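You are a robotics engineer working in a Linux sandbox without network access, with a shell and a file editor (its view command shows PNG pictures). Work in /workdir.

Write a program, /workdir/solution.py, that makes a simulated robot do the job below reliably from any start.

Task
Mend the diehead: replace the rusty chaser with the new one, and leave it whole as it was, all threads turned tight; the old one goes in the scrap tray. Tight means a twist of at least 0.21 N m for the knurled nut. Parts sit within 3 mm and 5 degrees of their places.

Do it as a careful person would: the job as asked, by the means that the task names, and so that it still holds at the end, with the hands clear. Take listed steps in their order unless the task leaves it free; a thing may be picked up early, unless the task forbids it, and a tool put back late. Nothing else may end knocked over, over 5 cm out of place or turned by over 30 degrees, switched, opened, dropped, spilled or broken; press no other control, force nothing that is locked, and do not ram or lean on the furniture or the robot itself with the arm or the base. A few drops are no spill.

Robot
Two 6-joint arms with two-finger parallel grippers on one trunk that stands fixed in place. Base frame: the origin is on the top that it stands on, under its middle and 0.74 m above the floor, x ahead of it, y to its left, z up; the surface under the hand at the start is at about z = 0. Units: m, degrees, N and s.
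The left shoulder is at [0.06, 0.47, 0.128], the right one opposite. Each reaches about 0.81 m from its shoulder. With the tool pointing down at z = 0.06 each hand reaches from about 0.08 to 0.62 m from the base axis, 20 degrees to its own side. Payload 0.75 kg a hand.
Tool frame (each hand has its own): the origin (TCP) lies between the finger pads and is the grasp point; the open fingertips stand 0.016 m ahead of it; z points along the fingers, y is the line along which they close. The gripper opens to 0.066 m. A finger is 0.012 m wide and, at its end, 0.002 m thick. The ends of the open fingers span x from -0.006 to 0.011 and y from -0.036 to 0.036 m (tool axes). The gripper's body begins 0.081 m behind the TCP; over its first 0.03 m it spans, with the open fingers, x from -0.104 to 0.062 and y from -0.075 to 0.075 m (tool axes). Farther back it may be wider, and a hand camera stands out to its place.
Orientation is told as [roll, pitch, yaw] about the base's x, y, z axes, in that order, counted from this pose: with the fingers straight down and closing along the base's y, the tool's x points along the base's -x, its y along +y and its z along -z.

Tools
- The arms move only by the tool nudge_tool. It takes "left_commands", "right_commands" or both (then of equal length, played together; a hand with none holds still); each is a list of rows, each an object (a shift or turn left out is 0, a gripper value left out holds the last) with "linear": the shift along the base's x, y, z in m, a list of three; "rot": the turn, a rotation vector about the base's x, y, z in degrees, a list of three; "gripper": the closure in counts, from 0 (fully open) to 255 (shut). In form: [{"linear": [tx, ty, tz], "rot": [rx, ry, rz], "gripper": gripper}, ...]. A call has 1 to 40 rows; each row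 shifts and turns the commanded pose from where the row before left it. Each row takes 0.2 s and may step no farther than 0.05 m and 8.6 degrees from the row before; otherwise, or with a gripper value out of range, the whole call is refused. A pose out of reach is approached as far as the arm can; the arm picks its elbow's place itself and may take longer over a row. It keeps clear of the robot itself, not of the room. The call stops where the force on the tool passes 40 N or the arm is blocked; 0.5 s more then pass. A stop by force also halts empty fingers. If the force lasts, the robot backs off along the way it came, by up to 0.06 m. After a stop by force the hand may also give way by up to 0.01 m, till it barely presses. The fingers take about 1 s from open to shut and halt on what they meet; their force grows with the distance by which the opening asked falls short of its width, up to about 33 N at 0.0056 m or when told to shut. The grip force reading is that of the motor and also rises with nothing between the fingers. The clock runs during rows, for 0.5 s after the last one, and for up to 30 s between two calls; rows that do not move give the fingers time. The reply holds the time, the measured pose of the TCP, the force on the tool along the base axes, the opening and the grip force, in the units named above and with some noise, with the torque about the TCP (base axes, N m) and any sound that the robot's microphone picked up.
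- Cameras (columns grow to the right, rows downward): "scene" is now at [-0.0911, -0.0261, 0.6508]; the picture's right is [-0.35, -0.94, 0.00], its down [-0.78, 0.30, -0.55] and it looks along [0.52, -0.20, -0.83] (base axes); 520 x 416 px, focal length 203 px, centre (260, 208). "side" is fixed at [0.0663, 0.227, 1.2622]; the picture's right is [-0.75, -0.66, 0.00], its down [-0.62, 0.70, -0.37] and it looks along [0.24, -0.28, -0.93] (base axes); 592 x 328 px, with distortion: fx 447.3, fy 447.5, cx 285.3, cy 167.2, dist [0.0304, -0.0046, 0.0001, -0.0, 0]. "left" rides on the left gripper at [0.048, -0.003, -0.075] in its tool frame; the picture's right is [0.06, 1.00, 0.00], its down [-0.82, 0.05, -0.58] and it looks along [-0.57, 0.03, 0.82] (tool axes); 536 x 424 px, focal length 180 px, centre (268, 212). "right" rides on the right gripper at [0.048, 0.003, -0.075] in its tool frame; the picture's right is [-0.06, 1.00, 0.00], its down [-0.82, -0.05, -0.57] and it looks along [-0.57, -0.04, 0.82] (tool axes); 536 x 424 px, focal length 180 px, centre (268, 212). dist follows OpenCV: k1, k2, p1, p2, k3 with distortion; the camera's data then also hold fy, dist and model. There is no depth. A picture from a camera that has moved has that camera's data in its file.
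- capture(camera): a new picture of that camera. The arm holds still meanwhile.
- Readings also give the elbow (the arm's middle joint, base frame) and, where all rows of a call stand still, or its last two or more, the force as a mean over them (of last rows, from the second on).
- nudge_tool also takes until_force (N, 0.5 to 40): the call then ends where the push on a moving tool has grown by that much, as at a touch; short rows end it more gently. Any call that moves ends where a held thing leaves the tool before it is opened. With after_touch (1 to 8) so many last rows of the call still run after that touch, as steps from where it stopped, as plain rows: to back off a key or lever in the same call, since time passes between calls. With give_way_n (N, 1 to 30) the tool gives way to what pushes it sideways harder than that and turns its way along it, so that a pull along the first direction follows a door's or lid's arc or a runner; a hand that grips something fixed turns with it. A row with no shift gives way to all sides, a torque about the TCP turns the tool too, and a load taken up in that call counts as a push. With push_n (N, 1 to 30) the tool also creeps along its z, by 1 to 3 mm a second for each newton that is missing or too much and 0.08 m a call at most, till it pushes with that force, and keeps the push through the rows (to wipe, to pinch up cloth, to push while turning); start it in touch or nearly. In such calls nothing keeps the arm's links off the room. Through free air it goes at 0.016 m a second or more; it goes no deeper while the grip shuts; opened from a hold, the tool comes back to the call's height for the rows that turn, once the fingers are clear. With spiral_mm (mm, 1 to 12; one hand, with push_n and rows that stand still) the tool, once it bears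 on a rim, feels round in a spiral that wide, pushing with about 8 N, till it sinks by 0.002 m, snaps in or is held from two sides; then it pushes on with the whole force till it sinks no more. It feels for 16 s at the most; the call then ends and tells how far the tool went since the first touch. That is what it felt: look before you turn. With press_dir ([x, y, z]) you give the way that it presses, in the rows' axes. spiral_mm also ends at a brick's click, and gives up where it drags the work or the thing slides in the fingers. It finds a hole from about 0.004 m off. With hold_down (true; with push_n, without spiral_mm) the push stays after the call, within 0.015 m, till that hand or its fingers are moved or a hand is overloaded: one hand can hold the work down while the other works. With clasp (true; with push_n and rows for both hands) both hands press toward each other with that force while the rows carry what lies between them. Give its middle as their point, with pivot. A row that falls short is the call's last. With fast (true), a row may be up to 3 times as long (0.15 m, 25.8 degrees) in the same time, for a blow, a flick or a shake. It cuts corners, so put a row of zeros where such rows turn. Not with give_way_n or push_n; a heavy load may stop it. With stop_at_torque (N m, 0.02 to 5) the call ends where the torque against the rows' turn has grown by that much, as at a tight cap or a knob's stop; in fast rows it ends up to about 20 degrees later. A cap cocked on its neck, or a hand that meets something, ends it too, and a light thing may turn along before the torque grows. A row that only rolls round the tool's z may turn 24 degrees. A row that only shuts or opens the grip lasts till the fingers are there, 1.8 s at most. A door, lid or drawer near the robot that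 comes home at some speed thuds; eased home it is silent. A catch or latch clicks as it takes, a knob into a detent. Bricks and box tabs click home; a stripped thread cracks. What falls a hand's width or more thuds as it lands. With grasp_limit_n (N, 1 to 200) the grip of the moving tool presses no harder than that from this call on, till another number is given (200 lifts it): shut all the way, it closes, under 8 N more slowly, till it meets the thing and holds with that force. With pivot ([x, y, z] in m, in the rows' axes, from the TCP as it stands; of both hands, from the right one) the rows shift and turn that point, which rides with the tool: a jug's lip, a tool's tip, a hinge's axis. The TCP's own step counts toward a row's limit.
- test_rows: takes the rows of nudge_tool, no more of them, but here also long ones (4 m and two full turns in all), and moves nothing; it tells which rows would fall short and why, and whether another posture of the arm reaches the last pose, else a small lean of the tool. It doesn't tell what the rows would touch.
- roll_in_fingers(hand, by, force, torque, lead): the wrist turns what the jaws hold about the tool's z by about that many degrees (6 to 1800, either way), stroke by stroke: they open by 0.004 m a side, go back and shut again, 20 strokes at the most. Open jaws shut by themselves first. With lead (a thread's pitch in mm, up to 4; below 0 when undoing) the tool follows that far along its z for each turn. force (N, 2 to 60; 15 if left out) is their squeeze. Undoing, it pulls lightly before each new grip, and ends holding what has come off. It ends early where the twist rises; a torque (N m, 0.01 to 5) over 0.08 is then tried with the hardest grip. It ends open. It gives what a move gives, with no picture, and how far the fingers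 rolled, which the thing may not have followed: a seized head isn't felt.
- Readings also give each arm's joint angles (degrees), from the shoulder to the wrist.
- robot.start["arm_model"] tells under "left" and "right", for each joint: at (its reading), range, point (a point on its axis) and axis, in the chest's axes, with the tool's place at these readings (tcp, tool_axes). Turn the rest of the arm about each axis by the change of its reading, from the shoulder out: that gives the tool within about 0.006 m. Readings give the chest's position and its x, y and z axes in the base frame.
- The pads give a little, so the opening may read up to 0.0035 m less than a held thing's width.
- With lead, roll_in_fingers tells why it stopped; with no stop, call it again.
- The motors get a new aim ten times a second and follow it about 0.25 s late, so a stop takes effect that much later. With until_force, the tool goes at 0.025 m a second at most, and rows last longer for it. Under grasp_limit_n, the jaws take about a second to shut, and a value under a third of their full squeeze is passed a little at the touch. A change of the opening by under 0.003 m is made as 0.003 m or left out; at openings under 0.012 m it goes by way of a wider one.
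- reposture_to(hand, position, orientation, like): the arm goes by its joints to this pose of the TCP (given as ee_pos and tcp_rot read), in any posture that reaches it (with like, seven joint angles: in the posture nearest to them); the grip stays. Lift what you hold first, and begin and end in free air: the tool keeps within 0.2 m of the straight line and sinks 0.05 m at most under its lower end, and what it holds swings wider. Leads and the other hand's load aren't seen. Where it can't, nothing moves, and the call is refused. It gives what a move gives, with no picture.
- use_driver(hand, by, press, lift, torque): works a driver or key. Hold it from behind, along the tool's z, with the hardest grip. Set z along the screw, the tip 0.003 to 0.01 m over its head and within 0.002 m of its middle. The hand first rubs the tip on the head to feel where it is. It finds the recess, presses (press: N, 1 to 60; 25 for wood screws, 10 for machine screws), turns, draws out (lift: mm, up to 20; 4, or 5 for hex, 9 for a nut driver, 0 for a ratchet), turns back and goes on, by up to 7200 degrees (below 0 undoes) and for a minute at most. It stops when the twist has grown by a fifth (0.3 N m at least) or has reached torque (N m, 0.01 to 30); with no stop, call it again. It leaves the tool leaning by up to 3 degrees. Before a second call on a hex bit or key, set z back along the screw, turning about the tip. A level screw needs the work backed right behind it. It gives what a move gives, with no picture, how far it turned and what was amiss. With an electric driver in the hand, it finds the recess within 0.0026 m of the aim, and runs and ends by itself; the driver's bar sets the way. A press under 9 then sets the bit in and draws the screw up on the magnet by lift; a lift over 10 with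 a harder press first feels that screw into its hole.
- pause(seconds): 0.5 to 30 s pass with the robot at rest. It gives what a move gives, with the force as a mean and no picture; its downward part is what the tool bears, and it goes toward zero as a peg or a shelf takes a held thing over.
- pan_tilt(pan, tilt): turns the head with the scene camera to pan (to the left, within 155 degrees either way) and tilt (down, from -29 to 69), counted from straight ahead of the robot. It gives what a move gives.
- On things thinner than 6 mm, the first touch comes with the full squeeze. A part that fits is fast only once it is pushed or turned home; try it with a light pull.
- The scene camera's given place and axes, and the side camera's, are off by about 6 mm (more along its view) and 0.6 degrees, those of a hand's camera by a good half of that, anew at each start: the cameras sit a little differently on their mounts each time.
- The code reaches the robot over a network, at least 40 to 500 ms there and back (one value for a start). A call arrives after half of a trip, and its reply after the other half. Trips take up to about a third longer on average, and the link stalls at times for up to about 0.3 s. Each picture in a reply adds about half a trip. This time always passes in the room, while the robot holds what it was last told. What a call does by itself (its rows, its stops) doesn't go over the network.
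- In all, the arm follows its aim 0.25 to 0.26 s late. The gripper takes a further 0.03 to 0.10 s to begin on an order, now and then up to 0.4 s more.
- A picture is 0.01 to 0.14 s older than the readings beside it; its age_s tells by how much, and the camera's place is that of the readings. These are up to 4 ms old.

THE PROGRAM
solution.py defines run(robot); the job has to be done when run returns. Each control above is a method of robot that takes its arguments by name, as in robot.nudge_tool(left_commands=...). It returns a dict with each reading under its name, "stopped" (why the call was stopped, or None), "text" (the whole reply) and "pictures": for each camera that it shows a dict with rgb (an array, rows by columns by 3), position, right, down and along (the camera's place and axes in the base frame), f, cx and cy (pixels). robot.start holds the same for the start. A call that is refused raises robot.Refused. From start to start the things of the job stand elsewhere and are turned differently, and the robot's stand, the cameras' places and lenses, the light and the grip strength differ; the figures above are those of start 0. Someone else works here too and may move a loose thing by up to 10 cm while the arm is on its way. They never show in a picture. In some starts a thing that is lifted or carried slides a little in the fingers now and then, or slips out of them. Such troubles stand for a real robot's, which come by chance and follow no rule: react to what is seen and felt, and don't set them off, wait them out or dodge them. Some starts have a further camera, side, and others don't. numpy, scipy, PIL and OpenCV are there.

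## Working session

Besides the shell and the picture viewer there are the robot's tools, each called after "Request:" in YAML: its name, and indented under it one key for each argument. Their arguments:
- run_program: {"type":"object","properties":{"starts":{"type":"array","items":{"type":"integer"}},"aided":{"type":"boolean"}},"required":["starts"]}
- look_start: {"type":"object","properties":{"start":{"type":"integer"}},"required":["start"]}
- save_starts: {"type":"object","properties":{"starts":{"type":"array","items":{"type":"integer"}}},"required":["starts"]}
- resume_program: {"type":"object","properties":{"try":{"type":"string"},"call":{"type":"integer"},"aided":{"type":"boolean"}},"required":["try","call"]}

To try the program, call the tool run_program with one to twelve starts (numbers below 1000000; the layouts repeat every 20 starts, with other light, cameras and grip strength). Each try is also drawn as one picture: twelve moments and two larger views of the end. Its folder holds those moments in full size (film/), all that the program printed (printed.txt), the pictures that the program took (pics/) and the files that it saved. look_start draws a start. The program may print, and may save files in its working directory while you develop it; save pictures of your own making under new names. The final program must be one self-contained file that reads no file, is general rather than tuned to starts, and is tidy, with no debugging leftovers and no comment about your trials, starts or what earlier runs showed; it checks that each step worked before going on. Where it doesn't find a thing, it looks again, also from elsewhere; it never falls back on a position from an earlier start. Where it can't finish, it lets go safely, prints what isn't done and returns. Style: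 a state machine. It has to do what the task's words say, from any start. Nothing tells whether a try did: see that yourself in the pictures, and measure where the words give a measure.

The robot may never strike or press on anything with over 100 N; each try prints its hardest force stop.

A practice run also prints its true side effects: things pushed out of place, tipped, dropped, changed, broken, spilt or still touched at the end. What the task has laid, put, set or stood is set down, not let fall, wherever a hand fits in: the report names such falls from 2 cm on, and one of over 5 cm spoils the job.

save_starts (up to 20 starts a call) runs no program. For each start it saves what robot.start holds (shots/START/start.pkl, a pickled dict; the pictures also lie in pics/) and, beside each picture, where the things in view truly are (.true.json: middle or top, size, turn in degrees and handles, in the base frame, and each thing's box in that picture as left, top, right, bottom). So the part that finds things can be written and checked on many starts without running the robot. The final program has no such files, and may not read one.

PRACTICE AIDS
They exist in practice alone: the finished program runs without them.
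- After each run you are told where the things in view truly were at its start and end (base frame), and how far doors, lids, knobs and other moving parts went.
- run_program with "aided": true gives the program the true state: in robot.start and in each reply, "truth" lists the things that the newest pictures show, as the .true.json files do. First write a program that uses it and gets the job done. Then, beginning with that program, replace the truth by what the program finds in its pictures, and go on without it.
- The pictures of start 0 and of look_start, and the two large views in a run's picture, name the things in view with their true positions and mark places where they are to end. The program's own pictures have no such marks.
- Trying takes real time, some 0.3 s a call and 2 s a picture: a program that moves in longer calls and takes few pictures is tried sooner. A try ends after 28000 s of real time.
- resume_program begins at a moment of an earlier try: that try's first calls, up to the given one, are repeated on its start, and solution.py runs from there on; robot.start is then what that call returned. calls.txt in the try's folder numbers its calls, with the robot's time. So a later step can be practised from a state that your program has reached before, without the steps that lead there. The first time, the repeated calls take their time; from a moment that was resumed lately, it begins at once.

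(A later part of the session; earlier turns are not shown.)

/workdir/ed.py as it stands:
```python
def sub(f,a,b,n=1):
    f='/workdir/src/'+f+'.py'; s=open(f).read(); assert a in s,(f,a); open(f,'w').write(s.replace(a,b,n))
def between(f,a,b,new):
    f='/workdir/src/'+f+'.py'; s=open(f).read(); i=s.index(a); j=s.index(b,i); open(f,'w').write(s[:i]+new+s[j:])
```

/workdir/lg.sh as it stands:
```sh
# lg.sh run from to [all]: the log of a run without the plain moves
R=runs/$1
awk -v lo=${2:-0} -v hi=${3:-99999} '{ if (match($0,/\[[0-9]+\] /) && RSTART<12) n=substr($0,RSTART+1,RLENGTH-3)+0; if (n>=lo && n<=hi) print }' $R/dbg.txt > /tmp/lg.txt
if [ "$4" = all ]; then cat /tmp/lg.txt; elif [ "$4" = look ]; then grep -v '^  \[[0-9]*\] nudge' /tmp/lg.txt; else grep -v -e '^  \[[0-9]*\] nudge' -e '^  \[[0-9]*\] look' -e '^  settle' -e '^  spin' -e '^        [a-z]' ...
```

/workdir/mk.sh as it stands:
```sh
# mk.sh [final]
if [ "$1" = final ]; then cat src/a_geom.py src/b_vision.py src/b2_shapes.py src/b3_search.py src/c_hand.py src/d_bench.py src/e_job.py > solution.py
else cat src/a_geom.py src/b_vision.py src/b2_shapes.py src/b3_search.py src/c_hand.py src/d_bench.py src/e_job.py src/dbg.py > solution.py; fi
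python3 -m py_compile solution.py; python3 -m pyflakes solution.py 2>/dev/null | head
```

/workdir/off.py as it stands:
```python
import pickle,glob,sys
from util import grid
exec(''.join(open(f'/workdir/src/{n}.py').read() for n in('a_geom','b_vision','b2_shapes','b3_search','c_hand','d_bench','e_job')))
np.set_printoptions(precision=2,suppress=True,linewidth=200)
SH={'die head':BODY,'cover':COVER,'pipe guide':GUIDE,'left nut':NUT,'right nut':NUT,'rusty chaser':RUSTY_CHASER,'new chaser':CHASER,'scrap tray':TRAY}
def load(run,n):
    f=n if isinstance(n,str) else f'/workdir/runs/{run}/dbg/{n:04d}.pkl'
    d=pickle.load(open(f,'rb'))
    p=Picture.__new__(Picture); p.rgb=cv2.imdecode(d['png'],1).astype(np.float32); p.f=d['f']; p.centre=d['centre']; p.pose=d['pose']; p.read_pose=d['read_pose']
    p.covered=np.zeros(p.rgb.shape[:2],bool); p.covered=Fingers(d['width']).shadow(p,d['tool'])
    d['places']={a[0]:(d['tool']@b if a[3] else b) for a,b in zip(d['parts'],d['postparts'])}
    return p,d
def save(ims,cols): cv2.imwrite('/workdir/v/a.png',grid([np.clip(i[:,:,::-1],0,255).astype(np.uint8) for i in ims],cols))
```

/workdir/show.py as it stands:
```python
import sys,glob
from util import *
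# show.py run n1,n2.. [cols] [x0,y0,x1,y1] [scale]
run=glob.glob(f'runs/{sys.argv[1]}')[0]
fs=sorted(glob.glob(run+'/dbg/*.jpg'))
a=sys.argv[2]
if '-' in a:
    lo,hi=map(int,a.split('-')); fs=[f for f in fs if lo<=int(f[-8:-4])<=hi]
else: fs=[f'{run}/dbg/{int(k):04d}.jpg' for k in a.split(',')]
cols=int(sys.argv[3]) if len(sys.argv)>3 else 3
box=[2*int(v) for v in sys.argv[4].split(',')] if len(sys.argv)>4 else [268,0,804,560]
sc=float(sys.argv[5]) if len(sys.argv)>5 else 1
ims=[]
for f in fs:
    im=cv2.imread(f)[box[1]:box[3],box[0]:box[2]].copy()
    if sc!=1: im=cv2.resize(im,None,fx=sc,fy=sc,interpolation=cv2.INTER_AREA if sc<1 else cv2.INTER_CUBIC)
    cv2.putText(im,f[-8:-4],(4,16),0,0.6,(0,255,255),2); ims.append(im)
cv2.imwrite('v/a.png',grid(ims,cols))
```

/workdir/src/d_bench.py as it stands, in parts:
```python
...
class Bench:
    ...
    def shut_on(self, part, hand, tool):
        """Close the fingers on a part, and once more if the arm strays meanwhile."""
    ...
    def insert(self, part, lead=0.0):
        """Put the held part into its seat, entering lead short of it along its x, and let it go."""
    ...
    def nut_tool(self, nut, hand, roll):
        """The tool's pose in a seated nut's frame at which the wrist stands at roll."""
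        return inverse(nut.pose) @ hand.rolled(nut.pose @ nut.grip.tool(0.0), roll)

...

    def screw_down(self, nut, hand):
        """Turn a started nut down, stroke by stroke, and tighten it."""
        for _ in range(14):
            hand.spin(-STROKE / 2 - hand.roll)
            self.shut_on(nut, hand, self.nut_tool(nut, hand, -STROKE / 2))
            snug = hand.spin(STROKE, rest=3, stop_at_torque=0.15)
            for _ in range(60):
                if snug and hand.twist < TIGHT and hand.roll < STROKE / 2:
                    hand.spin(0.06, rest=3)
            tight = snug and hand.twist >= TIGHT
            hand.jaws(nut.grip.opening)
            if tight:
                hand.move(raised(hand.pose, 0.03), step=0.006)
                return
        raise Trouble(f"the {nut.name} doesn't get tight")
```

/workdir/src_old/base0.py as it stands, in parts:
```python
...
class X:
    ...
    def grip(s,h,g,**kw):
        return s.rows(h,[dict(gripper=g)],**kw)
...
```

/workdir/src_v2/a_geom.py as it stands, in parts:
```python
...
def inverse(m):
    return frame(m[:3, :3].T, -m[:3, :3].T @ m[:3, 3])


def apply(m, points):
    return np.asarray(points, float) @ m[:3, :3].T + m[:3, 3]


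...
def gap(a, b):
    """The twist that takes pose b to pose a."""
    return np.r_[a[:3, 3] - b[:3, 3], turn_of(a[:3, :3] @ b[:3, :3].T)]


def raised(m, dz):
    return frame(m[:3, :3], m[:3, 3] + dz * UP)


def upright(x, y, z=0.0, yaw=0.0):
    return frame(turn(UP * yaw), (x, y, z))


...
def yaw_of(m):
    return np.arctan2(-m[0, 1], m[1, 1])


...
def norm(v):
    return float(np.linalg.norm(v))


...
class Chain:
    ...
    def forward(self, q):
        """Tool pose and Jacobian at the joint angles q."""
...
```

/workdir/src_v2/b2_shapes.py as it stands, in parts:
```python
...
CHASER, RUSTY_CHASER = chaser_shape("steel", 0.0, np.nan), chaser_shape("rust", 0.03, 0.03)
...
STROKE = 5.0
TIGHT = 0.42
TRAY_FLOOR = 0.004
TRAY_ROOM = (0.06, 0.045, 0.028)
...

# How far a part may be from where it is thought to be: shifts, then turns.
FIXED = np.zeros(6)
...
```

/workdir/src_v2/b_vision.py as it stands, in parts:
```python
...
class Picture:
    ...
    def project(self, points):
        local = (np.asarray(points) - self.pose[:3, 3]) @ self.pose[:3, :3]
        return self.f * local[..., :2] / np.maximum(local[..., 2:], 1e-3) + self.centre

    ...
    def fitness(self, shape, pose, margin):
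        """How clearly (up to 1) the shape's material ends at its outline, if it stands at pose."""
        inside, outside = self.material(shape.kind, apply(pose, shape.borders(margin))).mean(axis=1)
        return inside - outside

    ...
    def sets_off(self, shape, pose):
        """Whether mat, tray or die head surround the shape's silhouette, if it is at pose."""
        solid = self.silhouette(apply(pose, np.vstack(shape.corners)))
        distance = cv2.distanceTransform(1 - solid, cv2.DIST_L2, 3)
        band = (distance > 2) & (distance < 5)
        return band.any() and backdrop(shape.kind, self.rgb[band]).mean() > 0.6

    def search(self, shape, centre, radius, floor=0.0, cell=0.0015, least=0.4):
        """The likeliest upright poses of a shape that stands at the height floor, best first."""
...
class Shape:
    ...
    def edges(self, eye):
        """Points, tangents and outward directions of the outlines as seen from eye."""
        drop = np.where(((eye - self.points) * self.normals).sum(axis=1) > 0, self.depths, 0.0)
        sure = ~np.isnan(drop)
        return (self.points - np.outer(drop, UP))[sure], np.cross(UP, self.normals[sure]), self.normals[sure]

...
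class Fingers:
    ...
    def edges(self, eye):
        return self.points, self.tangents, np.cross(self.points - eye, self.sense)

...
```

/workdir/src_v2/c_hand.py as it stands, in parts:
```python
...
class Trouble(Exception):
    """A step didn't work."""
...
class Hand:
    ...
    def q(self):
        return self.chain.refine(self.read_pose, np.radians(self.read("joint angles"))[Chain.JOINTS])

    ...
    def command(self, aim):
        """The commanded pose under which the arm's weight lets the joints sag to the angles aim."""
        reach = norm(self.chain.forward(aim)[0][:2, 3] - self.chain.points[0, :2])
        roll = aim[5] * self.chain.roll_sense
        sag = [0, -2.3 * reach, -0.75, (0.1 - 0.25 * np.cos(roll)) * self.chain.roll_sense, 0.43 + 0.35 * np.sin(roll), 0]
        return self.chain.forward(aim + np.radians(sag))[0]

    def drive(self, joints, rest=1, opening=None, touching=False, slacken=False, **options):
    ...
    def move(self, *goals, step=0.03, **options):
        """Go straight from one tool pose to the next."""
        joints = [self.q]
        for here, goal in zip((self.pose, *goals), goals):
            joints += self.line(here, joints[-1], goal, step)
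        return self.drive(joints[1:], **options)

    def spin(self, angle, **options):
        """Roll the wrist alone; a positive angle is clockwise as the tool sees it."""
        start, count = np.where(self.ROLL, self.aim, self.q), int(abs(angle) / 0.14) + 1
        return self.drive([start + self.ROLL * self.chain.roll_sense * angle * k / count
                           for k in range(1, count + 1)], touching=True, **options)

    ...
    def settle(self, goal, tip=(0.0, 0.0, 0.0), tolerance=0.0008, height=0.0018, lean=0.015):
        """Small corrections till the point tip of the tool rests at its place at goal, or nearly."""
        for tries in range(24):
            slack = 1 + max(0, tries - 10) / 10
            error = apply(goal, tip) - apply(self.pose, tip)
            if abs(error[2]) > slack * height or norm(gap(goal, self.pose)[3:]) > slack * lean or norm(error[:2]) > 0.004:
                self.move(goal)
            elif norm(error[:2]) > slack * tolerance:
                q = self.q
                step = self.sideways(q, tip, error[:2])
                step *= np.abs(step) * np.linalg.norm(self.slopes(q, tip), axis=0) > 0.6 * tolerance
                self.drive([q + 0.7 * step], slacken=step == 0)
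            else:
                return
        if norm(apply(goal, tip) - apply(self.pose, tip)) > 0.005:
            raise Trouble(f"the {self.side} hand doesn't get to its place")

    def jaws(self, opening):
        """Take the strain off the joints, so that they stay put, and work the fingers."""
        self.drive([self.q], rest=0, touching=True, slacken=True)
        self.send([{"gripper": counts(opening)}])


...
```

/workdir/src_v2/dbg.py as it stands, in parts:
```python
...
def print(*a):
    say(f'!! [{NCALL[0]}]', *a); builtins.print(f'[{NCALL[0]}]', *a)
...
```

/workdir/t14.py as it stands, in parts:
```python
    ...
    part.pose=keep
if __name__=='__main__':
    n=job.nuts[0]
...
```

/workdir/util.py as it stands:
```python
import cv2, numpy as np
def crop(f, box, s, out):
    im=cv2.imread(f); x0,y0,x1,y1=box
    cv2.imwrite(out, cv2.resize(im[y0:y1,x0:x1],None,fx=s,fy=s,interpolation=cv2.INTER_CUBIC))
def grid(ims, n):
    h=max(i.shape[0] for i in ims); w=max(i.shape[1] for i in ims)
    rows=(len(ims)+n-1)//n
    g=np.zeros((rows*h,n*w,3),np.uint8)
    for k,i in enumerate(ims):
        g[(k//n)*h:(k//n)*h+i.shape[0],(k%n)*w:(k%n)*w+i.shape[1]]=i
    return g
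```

```bash
cd /workdir && cat > /tmp/e3.py <<'EOF'
import sys; sys.path.insert(0,'/workdir')
from ed import *
between('d_bench','    def screw_down(self, nut, hand):','        raise Trouble(f"the {nut.name} doesn\'t get tight")','''    def screw_down(self, nut, hand):
        """Turn a started nut down, stroke by stroke, then in small steps till the twist is high or has long been firm."""
        tight, firm = False, 0
        for _ in range(14):
            hand.spin(-STROKE / 2 - hand.roll)
            self.shut_on(nut, hand, self.nut_tool(nut, hand, -STROKE / 2))
            snug = hand.spin(STROKE, rest=3, stop_at_torque=0.15)
            for _ in range(60):
                if snug and not tight and hand.roll < STROKE / 2:
                    hand.spin(0.06, rest=3)
                    firm += hand.twist >= FIRM_TWIST
                    tight = hand.twist >= HIGH_TWIST or firm >= 16
            hand.jaws(nut.grip.opening)
            if tight:
                hand.move(raised(hand.pose, 0.03), step=0.006)
                return
''')
sub('d_bench','"""Turn a started nut down, stroke by stroke, then in small steps till the twist is high or has long been firm."""','"""Turn a started nut down in strokes, then in small steps till the twist is high or has long been firm."""')
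sub('b2_shapes','TIGHT = 0.42\n','')
sub('b2_shapes','# How far a part may be from','''# Twists in N m: what a nut needs, and readings that leave room for the wrist's friction and for noise.
TIGHT = 0.21
FIRM_TWIST, HIGH_TWIST = 1.5 * TIGHT, 2 * TIGHT

# How far a part may be from''')
sub('c_hand','''        sag = [0, -2.3 * reach, -0.75, (0.1 - 0.25 * np.cos(roll)) * self.chain.roll_sense, 0.43 + 0.35 * np.sin(roll), 0]
        return self.chain.forward(aim + np.radians(sag))[0]
''','''        forearm, wrist = (0.1 - 0.25 * np.cos(roll)) * self.chain.roll_sense, 0.43 + 0.35 * np.sin(roll)
        return self.chain.forward(aim + np.radians([0, -2.3 * reach, -0.75, forearm, wrist, 0]))[0]
''')
sub('c_hand','''            error = apply(goal, tip) - apply(self.pose, tip)
            if abs(error[2]) > slack * height or norm(gap(goal, self.pose)[3:]) > slack * lean or norm(error[:2]) > 0.004:
''','''            error, askew = apply(goal, tip) - apply(self.pose, tip), norm(gap(goal, self.pose)[3:])
            if abs(error[2]) > slack * height or askew > slack * lean or norm(error[:2]) > 0.004:
''')
EOF
python3 /tmp/e3.py && sh mk.sh && awk 'length>120{print FILENAME": "FNR": "length}' src/[a-e]*.py | grep -v dbg
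```

```text
(no output)
```

Request:
run_program:
  starts: [212,213,214,215,216,217,218,219]
  aided: true

```text
start 212: the program ran to its end; ended at 1297 s after 644 calls; force stops 0; side effects: none; picture: runs/035_start212/film.png
truly, at the start (base frame, m): chaser middle [0.381, 0.007, 0.045], turned 45.0 degrees; new chaser middle [0.219, 0.0, 0.015], turned -55.0 degrees; die head cover middle [0.357, -0.017, 0.07], turned -90.0 degrees; pipe guide middle [0.357, -0.017, 0.077], turned -90.0 degrees; knurled nut middle [0.357, 0.028, 0.086], turned -90.0 degrees; knurled nut middle [0.357, -0.062, 0.086], turned -90.0 degrees; scrap tray top [0.407, -0.18, 0.004], turned -82.0 degrees; scrap tray middle [0.407, -0.18, 0.015], turned -82.0 degrees; planet pin middle [0.25, 0.185, 0.036], turned -90.0 degrees; blue banded die middle [0.27, -0.31, 0.011], turned -90.0 degrees; red banded die middle [0.344, -0.31, 0.007], turned -90.0 degrees; stop rod middle [0.424, 0.2, 0.059], turned -90.0 degrees; planet pin middle [0.25, 0.232, 0.036], turned -90.0 degrees; blue ringed tap middle [0.337, -0.394, 0.064], turned -90.0 degrees; taper shank middle [0.337, 0.24, 0.047], turned -90.0 degrees; green banded die middle [0.419, -0.31, 0.009], turned -90.0 degrees
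truly, at the end (base frame, m): chaser middle [0.381, -0.041, 0.045], turned -45.0 degrees; new chaser middle [0.333, 0.007, 0.045], turned 135.0 degrees; die head cover middle [0.357, -0.017, 0.07], turned -90.0 degrees; pipe guide middle [0.357, -0.017, 0.077], turned -90.0 degrees; knurled nut middle [0.357, 0.028, 0.086], turned 119.0 degrees; knurled nut middle [0.357, -0.062, 0.086], turned 105.0 degrees; rusty chaser middle [0.408, -0.179, 0.019], turned 98.0 degrees; scrap tray top [0.407, -0.18, 0.004], turned -82.0 degrees; red ringed tap middle [0.272, -0.394, 0.054], turned -90.0 degrees; blue ringed tap middle [0.337, -0.394, 0.064], turned -90.0 degrees; rod buffer middle [0.25, 0.332, 0.023], turned -90.0 degrees; thrust collar middle [0.25, 0.388, 0.016], turned -90.0 degrees; flanged bush middle [0.25, 0.446, 0.021], turned -90.0 degrees; blue banded die middle [0.27, -0.31, 0.011], turned -90.0 degrees; planet pin middle [0.25, 0.232, 0.036], turned -90.0 degrees; taper shank middle [0.337, 0.24, 0.047], turned -90.0 degrees
[644] Done: the new chaser is in, the die head is whole and the rusty chaser is in the scrap tray.
[644] END None t=1297 cpu=51

start 213: the program ran to its end; ended at 1636 s after 676 calls; force stops 0; side effects: none; picture: runs/035_start213/film.png
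truly, at the start (base frame, m): chaser middle [0.331, 0.009, 0.045], turned -45.0 degrees; chaser middle [0.331, 0.057, 0.045], turned 45.0 degrees; new chaser middle [0.383, 0.178, 0.015], turned -167.0 degrees; chaser middle [0.283, 0.009, 0.045], turned -135.0 degrees; die head cover middle [0.307, 0.033, 0.07], turned -90.0 degrees; pipe guide middle [0.307, 0.033, 0.077], turned -90.0 degrees; knurled nut middle [0.307, 0.078, 0.086], turned -90.0 degrees; knurled nut middle [0.307, -0.012, 0.086], turned -90.0 degrees; rusty chaser middle [0.283, 0.057, 0.045], turned 135.0 degrees; scrap tray top [0.354, -0.156, 0.004], turned -90.0 degrees; stop rod middle [0.374, 0.25, 0.059], turned -90.0 degrees; taper shank middle [0.287, 0.29, 0.047], turned -90.0 degrees; sun gear spindle middle [0.374, 0.33, 0.058], turned -90.0 degrees; scrap tray middle [0.354, -0.156, 0.015], turned -90.0 degrees; planet pin middle [0.2, 0.235, 0.036], turned -90.0 degrees; planet pin middle [0.2, 0.282, 0.036], turned -90.0 degrees
truly, at the end (base frame, m): chaser middle [0.331, 0.009, 0.045], turned -45.0 degrees; chaser middle [0.331, 0.057, 0.045], turned 45.0 degrees; new chaser middle [0.283, 0.057, 0.045], turned 135.0 degrees; die head cover middle [0.307, 0.033, 0.07], turned -90.0 degrees; pipe guide middle [0.307, 0.033, 0.077], turned 156.0 degrees; knurled nut middle [0.307, 0.078, 0.086], turned 173.0 degrees; knurled nut middle [0.307, -0.012, 0.086], turned -161.0 degrees; rusty chaser middle [0.355, -0.155, 0.019], turned 90.0 degrees; scrap tray top [0.354, -0.156, 0.004], turned -90.0 degrees; blue ringed tap middle [0.287, -0.344, 0.064], turned -90.0 degrees; red ringed tap middle [0.222, -0.344, 0.054], turned -90.0 degrees; taper shank middle [0.287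, 0.29, 0.047], turned -90.0 degrees; planet pin middle [0.2, 0.329, 0.036], turned -90.0 degrees; yellow ringed tap middle [0.352, -0.344, 0.049], turned -90.0 degrees; sun gear spindle middle [0.374, 0.33, 0.058], turned -90.0 degrees; rod buffer middle [0.2, 0.382, 0.023], turned -90.0 degrees
[615] fit_guide: the pipe guide isn't where it was
[615] LOST pipe guide last [-212.  134.] [([-221.0, 210.0, 14.0], -88.0, 0)]
[676] Done: the new chaser is in, the die head is whole and the rusty chaser is in the scrap tray.
[676] END None t=1636 cpu=105

start 214: the program ran to its end; ended at 1320 s after 660 calls; force stops 0; side effects: none; picture: runs/035_start214/film.png
truly, at the start (base frame, m): chaser middle [0.381, -0.041, 0.045], turned -45.0 degrees; chaser middle [0.381, 0.007, 0.045], turned 45.0 degrees; new chaser middle [0.337, 0.114, 0.015], turned -21.0 degrees; die head cover middle [0.357, -0.017, 0.07], turned -90.0 degrees; pipe guide middle [0.357, -0.017, 0.077], turned -90.0 degrees; knurled nut middle [0.357, 0.028, 0.086], turned -90.0 degrees; knurled nut middle [0.357, -0.062, 0.086], turned -90.0 degrees; scrap tray top [0.318, -0.196, 0.004], turned -98.0 degrees; stop rod middle [0.424, 0.2, 0.059], turned -90.0 degrees; planet pin middle [0.25, 0.185, 0.036], turned -90.0 degrees; taper shank middle [0.337, 0.24, 0.047], turned -90.0 degrees; planet pin middle [0.25, 0.232, 0.036], turned -90.0 degrees; scrap tray middle [0.318, -0.196, 0.015], turned -98.0 degrees; planet pin middle [0.25, 0.279, 0.036], turned -90.0 degrees; sun gear spindle middle [0.424, 0.28, 0.058], turned -90.0 degrees; red banded die middle [0.345, -0.31, 0.007], turned -90.0 degrees
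truly, at the end (base frame, m): chaser middle [0.381, -0.041, 0.045], turned -45.0 degrees; new chaser middle [0.333, 0.008, 0.045], turned 135.0 degrees; die head cover middle [0.357, -0.017, 0.07], turned -90.0 degrees; pipe guide middle [0.357, -0.017, 0.077], turned -94.0 degrees; knurled nut middle [0.357, 0.028, 0.086], turned 113.0 degrees; knurled nut middle [0.357, -0.062, 0.086], turned 105.0 degrees; rusty chaser middle [0.319, -0.196, 0.019], turned 82.0 degrees; scrap tray top [0.318, -0.196, 0.004], turned -98.0 degrees; red ringed tap middle [0.272, -0.394, 0.054], turned -90.0 degrees; blue ringed tap middle [0.337, -0.394, 0.064], turned -90.0 degrees; rod buffer middle [0.25, 0.332, 0.023], turned -90.0 degrees; planet pin middle [0.25, 0.279, 0.036], turned -90.0 degrees; thrust collar middle [0.25, 0.388, 0.016], turned -90.0 degrees; blue banded die middle [0.27, -0.31, 0.011], turned -90.0 degrees; flanged bush middle [0.25, 0.446, 0.021], turned -90.0 degrees; planet pin middle [0.25, 0.232, 0.036], turned -90.0 degrees
[660] Done: the new chaser is in, the die head is whole and the rusty chaser is in the scrap tray.
[660] END None t=1320 cpu=56

start 215: the program ran to its end; ended at 1252 s after 655 calls; force stops 0; side effects: none; picture: runs/035_start215/film.png
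truly, at the start (base frame, m): chaser middle [0.381, -0.091, 0.045], turned -45.0 degrees; chaser middle [0.381, -0.043, 0.045], turned 45.0 degrees; new chaser middle [0.267, -0.05, 0.015], turned 50.0 degrees; die head cover middle [0.357, -0.067, 0.07], turned -90.0 degrees; pipe guide middle [0.357, -0.067, 0.077], turned -90.0 degrees; knurled nut middle [0.357, -0.022, 0.086], turned -90.0 degrees; knurled nut middle [0.357, -0.112, 0.086], turned -90.0 degrees; scrap tray top [0.393, -0.25, 0.004], turned -81.0 degrees; stop rod middle [0.424, 0.15, 0.059], turned -90.0 degrees; scrap tray middle [0.393, -0.25, 0.015], turned -81.0 degrees; taper shank middle [0.337, 0.19, 0.047], turned -90.0 degrees; planet pin middle [0.25, 0.135, 0.036], turned -90.0 degrees; planet pin middle [0.25, 0.182, 0.036], turned -90.0 degrees; red banded die middle [0.344, -0.36, 0.007], turned -90.0 degrees; sun gear spindle middle [0.424, 0.23, 0.058], turned -90.0 degrees; blue ringed tap middle [0.337, -0.444, 0.064], turned -90.0 degrees
truly, at the end (base frame, m): chaser middle [0.381, -0.091, 0.045], turned -45.0 degrees; new chaser middle [0.333, -0.043, 0.045], turned 135.0 degrees; die head cover middle [0.357, -0.067, 0.07], turned -90.0 degrees; pipe guide middle [0.357, -0.067, 0.077], turned -91.0 degrees; knurled nut middle [0.357, -0.022, 0.086], turned -32.0 degrees; knurled nut middle [0.357, -0.112, 0.086], turned -94.0 degrees; rusty chaser middle [0.394, -0.249, 0.019], turned 99.0 degrees; scrap tray top [0.393, -0.25, 0.004], turned -81.0 degrees; red ringed tap middle [0.272, -0.444, 0.054], turned -90.0 degrees; flanged bush middle [0.25, 0.396, 0.021], turned -90.0 degrees; blue ringed tap middle [0.337, -0.444, 0.064], turned -90.0 degrees; thrust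 collar middle [0.25, 0.338, 0.016], turned -90.0 degrees; rod buffer middle [0.25, 0.282, 0.023], turned -90.0 degrees; carrier plate middle [0.377, 0.383, 0.022], turned -90.0 degrees; blue banded die middle [0.27, -0.36, 0.011], turned -90.0 degrees; planet gear middle [0.252, 0.46, 0.023], turned -68.0 degrees
[655] Done: the new chaser is in, the die head is whole and the rusty chaser is in the scrap tray.
[655] END None t=1252 cpu=51

start 216: the program ran to its end; ended at 1252 s after 633 calls; force stops 0; side effects: none; picture: runs/035_start216/film.png
truly, at the start (base frame, m): chaser middle [0.331, -0.041, 0.045], turned -45.0 degrees; chaser middle [0.331, 0.007, 0.045], turned 45.0 degrees; new chaser middle [0.195, 0.047, 0.015], turned -88.0 degrees; chaser middle [0.283, -0.041, 0.045], turned -135.0 degrees; die head cover middle [0.307, -0.017, 0.07], turned -90.0 degrees; pipe guide middle [0.307, -0.017, 0.077], turned -90.0 degrees; knurled nut middle [0.307, 0.028, 0.086], turned -90.0 degrees; knurled nut middle [0.307, -0.062, 0.086], turned -90.0 degrees; scrap tray top [0.188, -0.177, 0.004], turned -68.0 degrees; stop rod middle [0.374, 0.2, 0.059], turned -90.0 degrees; taper shank middle [0.287, 0.24, 0.047], turned -90.0 degrees; sun gear spindle middle [0.374, 0.28, 0.058], turned -90.0 degrees; planet pin middle [0.2, 0.185, 0.036], turned -90.0 degrees; scrap tray middle [0.188, -0.177, 0.015], turned -68.0 degrees; red banded die middle [0.295, -0.31, 0.007], turned -90.0 degrees; green banded die middle [0.369, -0.31, 0.009], turned -90.0 degrees
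truly, at the end (base frame, m): chaser middle [0.331, -0.041, 0.045], turned -45.0 degrees; new chaser middle [0.283, 0.008, 0.045], turned 135.0 degrees; die head cover middle [0.307, -0.017, 0.07], turned -90.0 degrees; pipe guide middle [0.307, -0.017, 0.077], turned -90.0 degrees; knurled nut middle [0.307, 0.028, 0.086], turned 112.0 degrees; knurled nut middle [0.307, -0.062, 0.086], turned -131.0 degrees; rusty chaser middle [0.188, -0.176, 0.019], turned 111.0 degrees; scrap tray top [0.188, -0.177, 0.004], turned -68.0 degrees; blue ringed tap middle [0.287, -0.394, 0.064], turned -90.0 degrees; red ringed tap middle [0.222, -0.394, 0.054], turned -90.0 degrees; rod buffer middle [0.2, 0.332, 0.023], turned -90.0 degrees; planet pin middle [0.2, 0.279, 0.036], turned -90.0 degrees; yellow ringed tap middle [0.352, -0.394, 0.049], turned -90.0 degrees; thrust collar middle [0.2, 0.388, 0.016], turned -90.0 degrees; flanged bush middle [0.2, 0.446, 0.021], turned -90.0 degrees; blue banded die middle [0.22, -0.31, 0.011], turned -90.0 degrees
[633] Done: the new chaser is in, the die head is whole and the rusty chaser is in the scrap tray.
[633] END None t=1252 cpu=54

start 217: the program ran to its end; ended at 1658 s after 765 calls; force stops 0; side effects: none; picture: runs/035_start217/film.png
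truly, at the start (base frame, m): chaser middle [0.381, -0.041, 0.045], turned -45.0 degrees; chaser middle [0.381, 0.007, 0.045], turned 45.0 degrees; new chaser middle [0.481, -0.005, 0.015], turned -18.0 degrees; die head cover middle [0.357, -0.017, 0.07], turned -90.0 degrees; pipe guide middle [0.357, -0.017, 0.077], turned -90.0 degrees; knurled nut middle [0.357, 0.028, 0.086], turned -90.0 degrees; knurled nut middle [0.357, -0.062, 0.086], turned -90.0 degrees; scrap tray top [0.439, -0.195, 0.004], turned -81.0 degrees; stop rod middle [0.424, 0.2, 0.059], turned -90.0 degrees; planet pin middle [0.25, 0.185, 0.036], turned -90.0 degrees; taper shank middle [0.337, 0.24, 0.047], turned -90.0 degrees; planet pin middle [0.25, 0.232, 0.036], turned -90.0 degrees; blue banded die middle [0.27, -0.31, 0.011], turned -90.0 degrees; scrap tray middle [0.439, -0.195, 0.015], turned -81.0 degrees; sun gear spindle middle [0.424, 0.28, 0.058], turned -90.0 degrees; red banded die middle [0.345, -0.31, 0.007], turned -90.0 degrees
truly, at the end (base frame, m): chaser middle [0.381, -0.041, 0.045], turned -45.0 degrees; new chaser middle [0.333, 0.007, 0.045], turned 135.0 degrees; die head cover middle [0.357, -0.016, 0.07], turned -90.0 degrees; pipe guide middle [0.357, -0.016, 0.077], turned -85.0 degrees; knurled nut middle [0.357, 0.028, 0.086], turned 109.0 degrees; knurled nut middle [0.357, -0.062, 0.086], turned 124.0 degrees; rusty chaser middle [0.439, -0.195, 0.019], turned 99.0 degrees; scrap tray top [0.44, -0.195, 0.004], turned -81.0 degrees; red ringed tap middle [0.272, -0.394, 0.054], turned -90.0 degrees; blue ringed tap middle [0.337, -0.394, 0.064], turned -90.0 degrees; planet pin middle [0.25, 0.279, 0.036], turned -90.0 degrees; rod buffer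 middle [0.25, 0.332, 0.023], turned -90.0 degrees; thrust collar middle [0.25, 0.388, 0.016], turned -90.0 degrees; flanged bush middle [0.25, 0.446, 0.021], turned -90.0 degrees; planet pin middle [0.25, 0.232, 0.036], turned -90.0 degrees; blue banded die middle [0.27, -0.31, 0.011], turned -90.0 degrees
[329] find_teeth: the new chaser isn't where it was
[329] LOST new chaser last [ 62. 187.] [([124.0, 12.0, 15.0], -18.0, 0)]
[424] fit_cover: the cover isn't where it was
[424] LOST cover last [-274. -150.] [([-354.0, -141.0, 11.0], -88.0, 0)]
[765] Done: the new chaser is in, the die head is whole and the rusty chaser is in the scrap tray.
[765] END None t=1658 cpu=199

start 218: the program ran to its end; ended at 1442 s after 675 calls; force stops 0; side effects: none; picture: runs/035_start218/film.png
truly, at the start (base frame, m): chaser middle [0.331, 0.107, 0.045], turned 45.0 degrees; new chaser middle [0.304, 0.207, 0.015], turned 115.0 degrees; chaser middle [0.283, 0.059, 0.045], turned -135.0 degrees; die head cover middle [0.307, 0.083, 0.07], turned -90.0 degrees; pipe guide middle [0.307, 0.083, 0.077], turned -90.0 degrees; knurled nut middle [0.307, 0.128, 0.086], turned -90.0 degrees; knurled nut middle [0.307, 0.038, 0.086], turned -90.0 degrees; rusty chaser middle [0.283, 0.107, 0.045], turned 135.0 degrees; scrap tray top [0.302, -0.075, 0.004], turned -92.0 degrees; stop rod middle [0.374, 0.3, 0.059], turned -90.0 degrees; sun gear spindle middle [0.374, 0.38, 0.058], turned -90.0 degrees; taper shank middle [0.287, 0.34, 0.047], turned -90.0 degrees; scrap tray middle [0.302, -0.075, 0.015], turned -92.0 degrees; planet pin middle [0.2, 0.285, 0.036], turned -90.0 degrees; planet pin middle [0.2, 0.332, 0.036], turned -90.0 degrees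; planet pin middle [0.2, 0.379, 0.036], turned -90.0 degrees
truly, at the end (base frame, m): chaser middle [0.331, 0.059, 0.045], turned -45.0 degrees; chaser middle [0.331, 0.107, 0.045], turned 45.0 degrees; new chaser middle [0.283, 0.107, 0.045], turned 135.0 degrees; die head cover middle [0.307, 0.083, 0.07], turned -90.0 degrees; pipe guide middle [0.307, 0.083, 0.077], turned -90.0 degrees; knurled nut middle [0.307, 0.128, 0.086], turned -179.0 degrees; knurled nut middle [0.307, 0.038, 0.086], turned 170.0 degrees; rusty chaser middle [0.291, -0.05, 0.019], turned 88.0 degrees; scrap tray top [0.302, -0.075, 0.004], turned -92.0 degrees; blue ringed tap middle [0.287, -0.294, 0.064], turned -90.0 degrees; red ringed tap middle [0.222, -0.294, 0.054], turned -90.0 degrees; taper shank middle [0.287, 0.34, 0.047], turned -90.0 degrees; planet pin middle [0.2, 0.379, 0.036], turned -90.0 degrees; planet pin middle [0.2, 0.332, 0.036], turned -90.0 degrees; yellow ringed tap middle [0.352, -0.294, 0.049], turned -90.0 degrees; stop rod middle [0.374, 0.3, 0.059], turned -90.0 degrees
[310] fit_new_chaser: the left hand was stopped: stopped in row 3 (left hand): the held thing left the tool; the commanded pose is now the measured one
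[312] LOST new chaser last [ -4. 126.] [([-4.0, 125.0, 42.0], 115.0, 0)]
[386] fit_cover: the left hand was stopped: stopped in row 3 (left hand): the held thing left the tool; the commanded pose is now the measured one
[388] LOST cover last [-301.  182.] [([-301.0, 182.0, 37.0], -91.0, 0)]
[675] Done: the new chaser is in, the die head is whole and the rusty chaser is in the scrap tray.
[675] END None t=1442 cpu=211

start 219: the program ran to its end; ended at 1587 s after 710 calls; force stops 0; side effects: none; picture: runs/035_start219/film.png
truly, at the start (base frame, m): chaser middle [0.381, 0.109, 0.045], turned -45.0 degrees; chaser middle [0.381, 0.157, 0.045], turned 45.0 degrees; new chaser middle [0.311, 0.226, 0.015], turned -124.0 degrees; die head cover middle [0.357, 0.133, 0.07], turned -90.0 degrees; pipe guide middle [0.357, 0.133, 0.077], turned -90.0 degrees; knurled nut middle [0.357, 0.178, 0.086], turned -90.0 degrees; knurled nut middle [0.357, 0.088, 0.086], turned -90.0 degrees; scrap tray top [0.443, -0.043, 0.004], turned -72.0 degrees; blue banded die middle [0.27, -0.16, 0.011], turned -90.0 degrees; red banded die middle [0.344, -0.16, 0.007], turned -90.0 degrees; scrap tray middle [0.443, -0.043, 0.015], turned -72.0 degrees; blue ringed tap middle [0.337, -0.244, 0.064], turned -90.0 degrees; red ringed tap middle [0.272, -0.244, 0.054], turned -90.0 degrees; green banded die middle [0.419, -0.16, 0.009], turned -90.0 degrees; yellow ringed tap middle [0.402, -0.244, 0.049], turned -90.0 degrees; planet pin middle [0.25, 0.335, 0.036], turned -90.0 degrees
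truly, at the end (base frame, m): chaser middle [0.381, 0.109, 0.045], turned -45.0 degrees; chaser middle [0.381, 0.157, 0.045], turned 45.0 degrees; new chaser middle [0.333, 0.157, 0.045], turned 135.0 degrees; chaser middle [0.333, 0.109, 0.045], turned -135.0 degrees; die head cover middle [0.357, 0.133, 0.07], turned -90.0 degrees; pipe guide middle [0.357, 0.133, 0.077], turned -91.0 degrees; knurled nut middle [0.357, 0.178, 0.086], turned -170.0 degrees; knurled nut middle [0.357, 0.088, 0.086], turned 135.0 degrees; rusty chaser middle [0.44, -0.071, 0.019], turned 108.0 degrees; scrap tray top [0.443, -0.043, 0.004], turned -72.0 degrees; planet pin middle [0.25, 0.335, 0.036], turned -90.0 degrees; planet pin middle [0.25, 0.382, 0.036], turned -90.0 degrees; planet pin middle [0.25, 0.429, 0.036], turned -90.0 degrees; red ringed tap middle [0.272, -0.244, 0.054], turned -90.0 degrees; blue ringed tap middle [0.337, -0.244, 0.064], turned -90.0 degrees; taper shank middle [0.337, 0.39, 0.047], turned -90.0 degrees
[243] remove_nuts: the left hand was stopped: stopped in row 7 (left hand): the held thing left the tool; the commanded pose is now the measured one
[245] LOST right nut last [-147.   55.] [([-124.0, 108.0, 20.0], -11.0, 0), ([2.0, -48.0, 109.0], 35.0, 1)]
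[710] Done: the new chaser is in, the die head is whole and the rusty chaser is in the scrap tray.
[710] END None t=1587 cpu=198
```

```bash
cd /workdir; W=200 sh lg.sh 035_start217 48 100 look | head -90
```

```text
  [49] look l [ 69.  65. 149.] d [ 0.4 -0.4  0.2] [-0.1 -0.1  0. ] diehe:51/55 cover:40/41 pipeg:29/31 leftn:24/24 right:0/0 newch:52/55
        new chaser [115.7  14.1   0. ]  yaw 162.0 | err [-8.  2. -0.] Tyaw -18.0 Ttilt 0
  [51] look l [ 94. 100. 147.] d [ 0.1 -0.   0.4] [-0.  -0.1  0. ] diehe:43/48 cover:60/77 pipeg:75/78 leftn:32/34 right:40/40 newch:59/63
        new chaser [120.4  12.3   0. ]  yaw 162.2 | err [-4.  0. -0.] Tyaw -18.0 Ttilt 0
  [53] look l [ 77.  80. 153.] d [-0.  -0.1  0.3] [0.1 0.1 0.1] diehe:56/56 cover:63/67 pipeg:57/60 leftn:40/40 right:0/0 newch:86/86
        new chaser [123.6  12.    0. ]  yaw 162.3 | err [-0. -0.  0.] Tyaw -18.0 Ttilt 0
  * [53] confirm new chaser False [123.6  12. ]
  [55] look l [ 53. 157. 149.] d [ 0.1 -0.4  0.6] [-0.  0.  0.] diehe:36/38 cover:22/22 pipeg:0/0 leftn:0/0 right:0/0 newch:76/86
        new chaser [ 60.3 181.6   0. ]  yaw 179.8 | err [-64. 170.  -0.] Tyaw -18.0 Ttilt 0
  [57] look l [ 67. 212. 150.] d [-0.3  0.3  0.3] [ 0.   0.1 -0. ] diehe:71/77 cover:88/99 pipeg:57/63 leftn:37/40 right:35/40 newch:37/86
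        new chaser [ 74.2 201.3   0. ]  yaw 99.7 | err [-50. 189.   0.] Tyaw -18.0 Ttilt 0
  [57] look l [ 67. 211. 150.] d [-0.2  0.2  0.3] [ 0.   0.1 -0. ] diehe:71/77 cover:89/99 pipeg:57/63 leftn:37/40 right:35/40 newch:69/100
        new chaser [ 62.8 189.4   0. ]  yaw 178.6 | err [-61. 177.  -0.] Tyaw -18.0 Ttilt 0
  [59] look l [ 41. 208. 151.] d [ 0.1  0.1 -0. ] [0.1 0.  0.1] diehe:36/36 cover:5/7 pipeg:0/0 leftn:0/0 right:0/0 newch:67/86
        new chaser [ 61.4 188.7   0. ]  yaw 179.8 | err [-63. 177.  -0.] Tyaw -18.0 Ttilt 0
  * [59] confirm new chaser True [ 61.4 188.7]
  * [59] seek new chaser mid [ 61. 189.  15.] tilt 0 z [0. 0. 1.] x [-1.  0.  0.] seated False | err [-63. 177.  -0.] Tyaw -18.0 Ttilt 0
  * [59] locate new chaser
CK 59 remove_guide t=150.4 cpu=22
  [63] look r [  2.  -2. 134.] d [ 0.8 -0.8  0.5] [0.1 0.1 0. ] diehe:51/55 cover:74/80 pipeg:86/86 leftn:40/40 right:40/40
  settle 2 [-0.2  1.1 -3. ] [0.3 0.  0.1]
  [67] look r [ 1.  0. 97.] d [0.3 0.4 0.3] [0.  0.  0.1] diehe:46/47 cover:66/67 pipeg:85/85 leftn:32/40 right:40/40
  settle 8 [-1.   0.2 -0.5] [-0.2  0.   0.2]
  * [77] hold pipe guide right [ 1.6 -0.  34.6] [0. 0.] w=0.0493 g=32.3 q=[ 58.  44.  47.  -6.  91. -30.]
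  [80] look r [ -0.   0. 128.] d [ 0.4 -0.8 -0.1] [-0. -0. -0.] diehe:48/49 cover:51/53 leftn:29/29 right:40/40 pipeg:71/73
       held pipe guide slide [ 0.3  0.  -0.4] [-0.   0.3  0. ] | err [ 0. -0.  0.] Tyaw -90.0 Ttilt 0
  * [81] spot pipe guide base [ 288. -160.] yaw -0
  [85] look r [ -66. -143.   75.] d [0.1 2.8 1.6] [ 0.  -0.1  0.2] diehe:31/34 cover:32/46 leftn:40/40 right:13/15 pipeg:73/73
       held pipe guide slide [-0.2 -0.1 -0.4] [-0.  -0.7 -0. ] | err [-1. -1. -0.] Tyaw -90.0 Ttilt 0
  settle 0 [-0.1  0.3  1. ] [ 0.1 -0.1  0.1]
  * let_go pipe guide [0.  0.  0.5] [ 0.4 -0.2 -0. ] [-2.0, -3.4, 15.4]
  [91] look r [ -64. -148.   68.] d [0.2 0.4 0.2] [-0.1 -0.   0.1] diehe:44/46 cover:39/61 leftn:28/40 right:30/31 pipeg:86/86
        pipe guide [ -64.3 -148.7    0. ]  yaw -0.3 | err [-0. -1.  0.] Tyaw -90.0 Ttilt 0
CK 91 remove_nuts t=194.4 cpu=24
  [95] look l [  1.  48. 134.] d [ 0.1  0.6 -0.5] [-0.  -0.   0.1] diehe:53/58 cover:64/72 leftn:40/40 right:40/40
        left nut [ 0. 45. 66.]  yaw -0.0 | err [0. 0. 0.] Tyaw -90.0 Ttilt 0
  settle 1 [ 0.1 -0.7 -0.2] [-0.2 -0.   0. ]
  [98] look l [ -0.  44. 102.] d [-0.1  0.2 -0.1] [0. 0. 0.] diehe:40/40 cover:57/69 leftn:40/40 right:34/34
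        left nut [ 0.  45.  65.8]  yaw -0.0 | err [ 0.  0. -0.] Tyaw -90.0 Ttilt 0
  settle 0 [-0.1 -0.5  0.6] [ 0.1  0.1 -0.2]
  * [100] hold left nut left [ 0.1  0.  37.2] [-0.3  0. ] w=0.0286 g=33.4 q=[  56.   39.   55.    0.   86. -143.]
```

```bash
cd /workdir && python3 show.py 035_start217 49,51,53,55,57,59 3 330,220,750,560 1.0; python3 - <<'EOF'
from off import *
for n in (49,51,53,55,57,59):
    p,d=load('035_start217',n)
    prev=[a for a in d['parts'] if a[0]=='new chaser'][0][1]
    ps=p.search(CHASER,d['places']['new chaser'][:2,3],0.03)
    print(n,prev[:2,3]*1000,[((q[:2,3]*1000).round(1),round(np.degrees(yaw_of(q))),round(float(p.fitness(CHASER,q,0.0027)),2),p.sets_off(CHASER,q)) for q in ps], p.sets_off(CHASER,d['places']['new chaser']))
EOF
```

```text
49 [115.51  13.51] [(array([116.2,  13.1]), 156, 0.67, np.False_)] False
51 [120.7   13.09] [(array([120.9,  12.8]), 156, 0.78, np.False_)] False
53 [120.95  12.79] [(array([122.6,  12.5]), 163, 0.88, np.True_)] False
55 [ 63.01 181.51] [(array([ 62.4, 182.1]), 176, 0.71, np.False_), (array([ 30.9, 180.6]), 176, 0.37, np.False_)] False
57 [ 60.35 181.59] [(array([ 91.8, 191.4]), 0, 0.41, np.False_), (array([ 33.3, 192.9]), 176, 0.36, np.False_)] False
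59 [ 61.78 189.87] [(array([ 64.9, 189.2]), 0, 0.72, np.False_), (array([ 31.9, 190.7]), 176, 0.41, np.False_)] False
```

View /workdir/v/a.png

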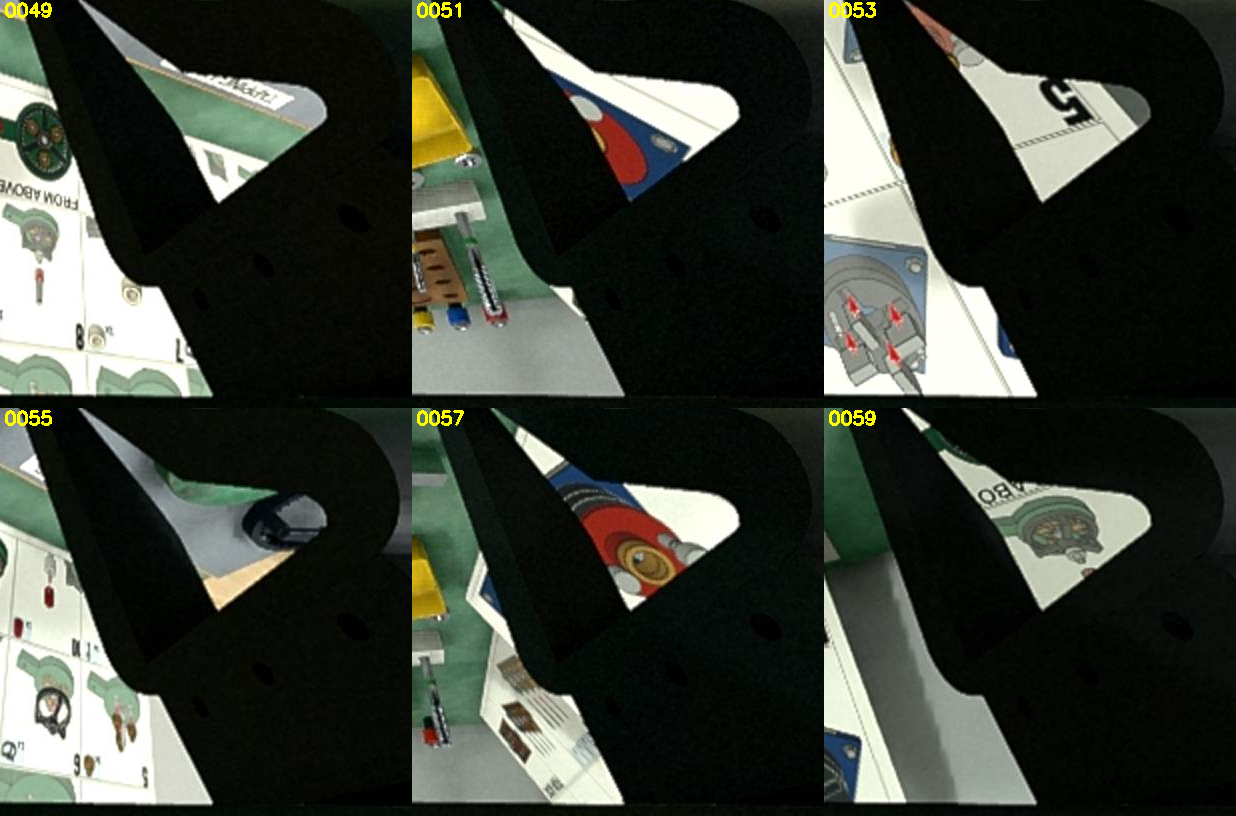

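```bash
cd /workdir && cat > crop.py <<'EOF'
from off import *
def crops(run,ns,name='new chaser',r=45,s=4,extra=None):
    ims=[]
    for n in ns:
        p,d=load(run,n); pl=d['places'][name]; sh=SH[name]
        c=p.project((pl@sh.middle)[:3,3]).astype(int)
        pad=cv2.copyMakeBorder(p.rgb,r,r,r,r,0); im=pad[c[1]:c[1]+2*r,c[0]:c[0]+2*r]
        im=cv2.resize(im,None,fx=s,fy=s,interpolation=cv2.INTER_CUBIC)
        for pose,col in [(pl,(255,0,255))]+([(extra,(255,255,0))] if extra is not None else []):
            for u in p.project(apply(pose,sh.edges(apply(inverse(pose),p.pose[:3,3]))[0]))[::2]:
                cv2.circle(im,tuple(np.round((u-c+r+.5)*s-.5).astype(int)),1,col,-1)
        cv2.putText(im,str(n),(3,15),0,.5,(255,255,0)); ims.append(im)
    return ims
if __name__=='__main__':
    save(crops(sys.argv[1],eval(sys.argv[2]+','),*sys.argv[3:4]),3)
EOF
python3 -c "
from crop import *
save(crops('035_start217',(49,51,53,55,57,59),extra=upright(.1238,.012,0,np.radians(-18))),3)"
```

```text
(no output)
```

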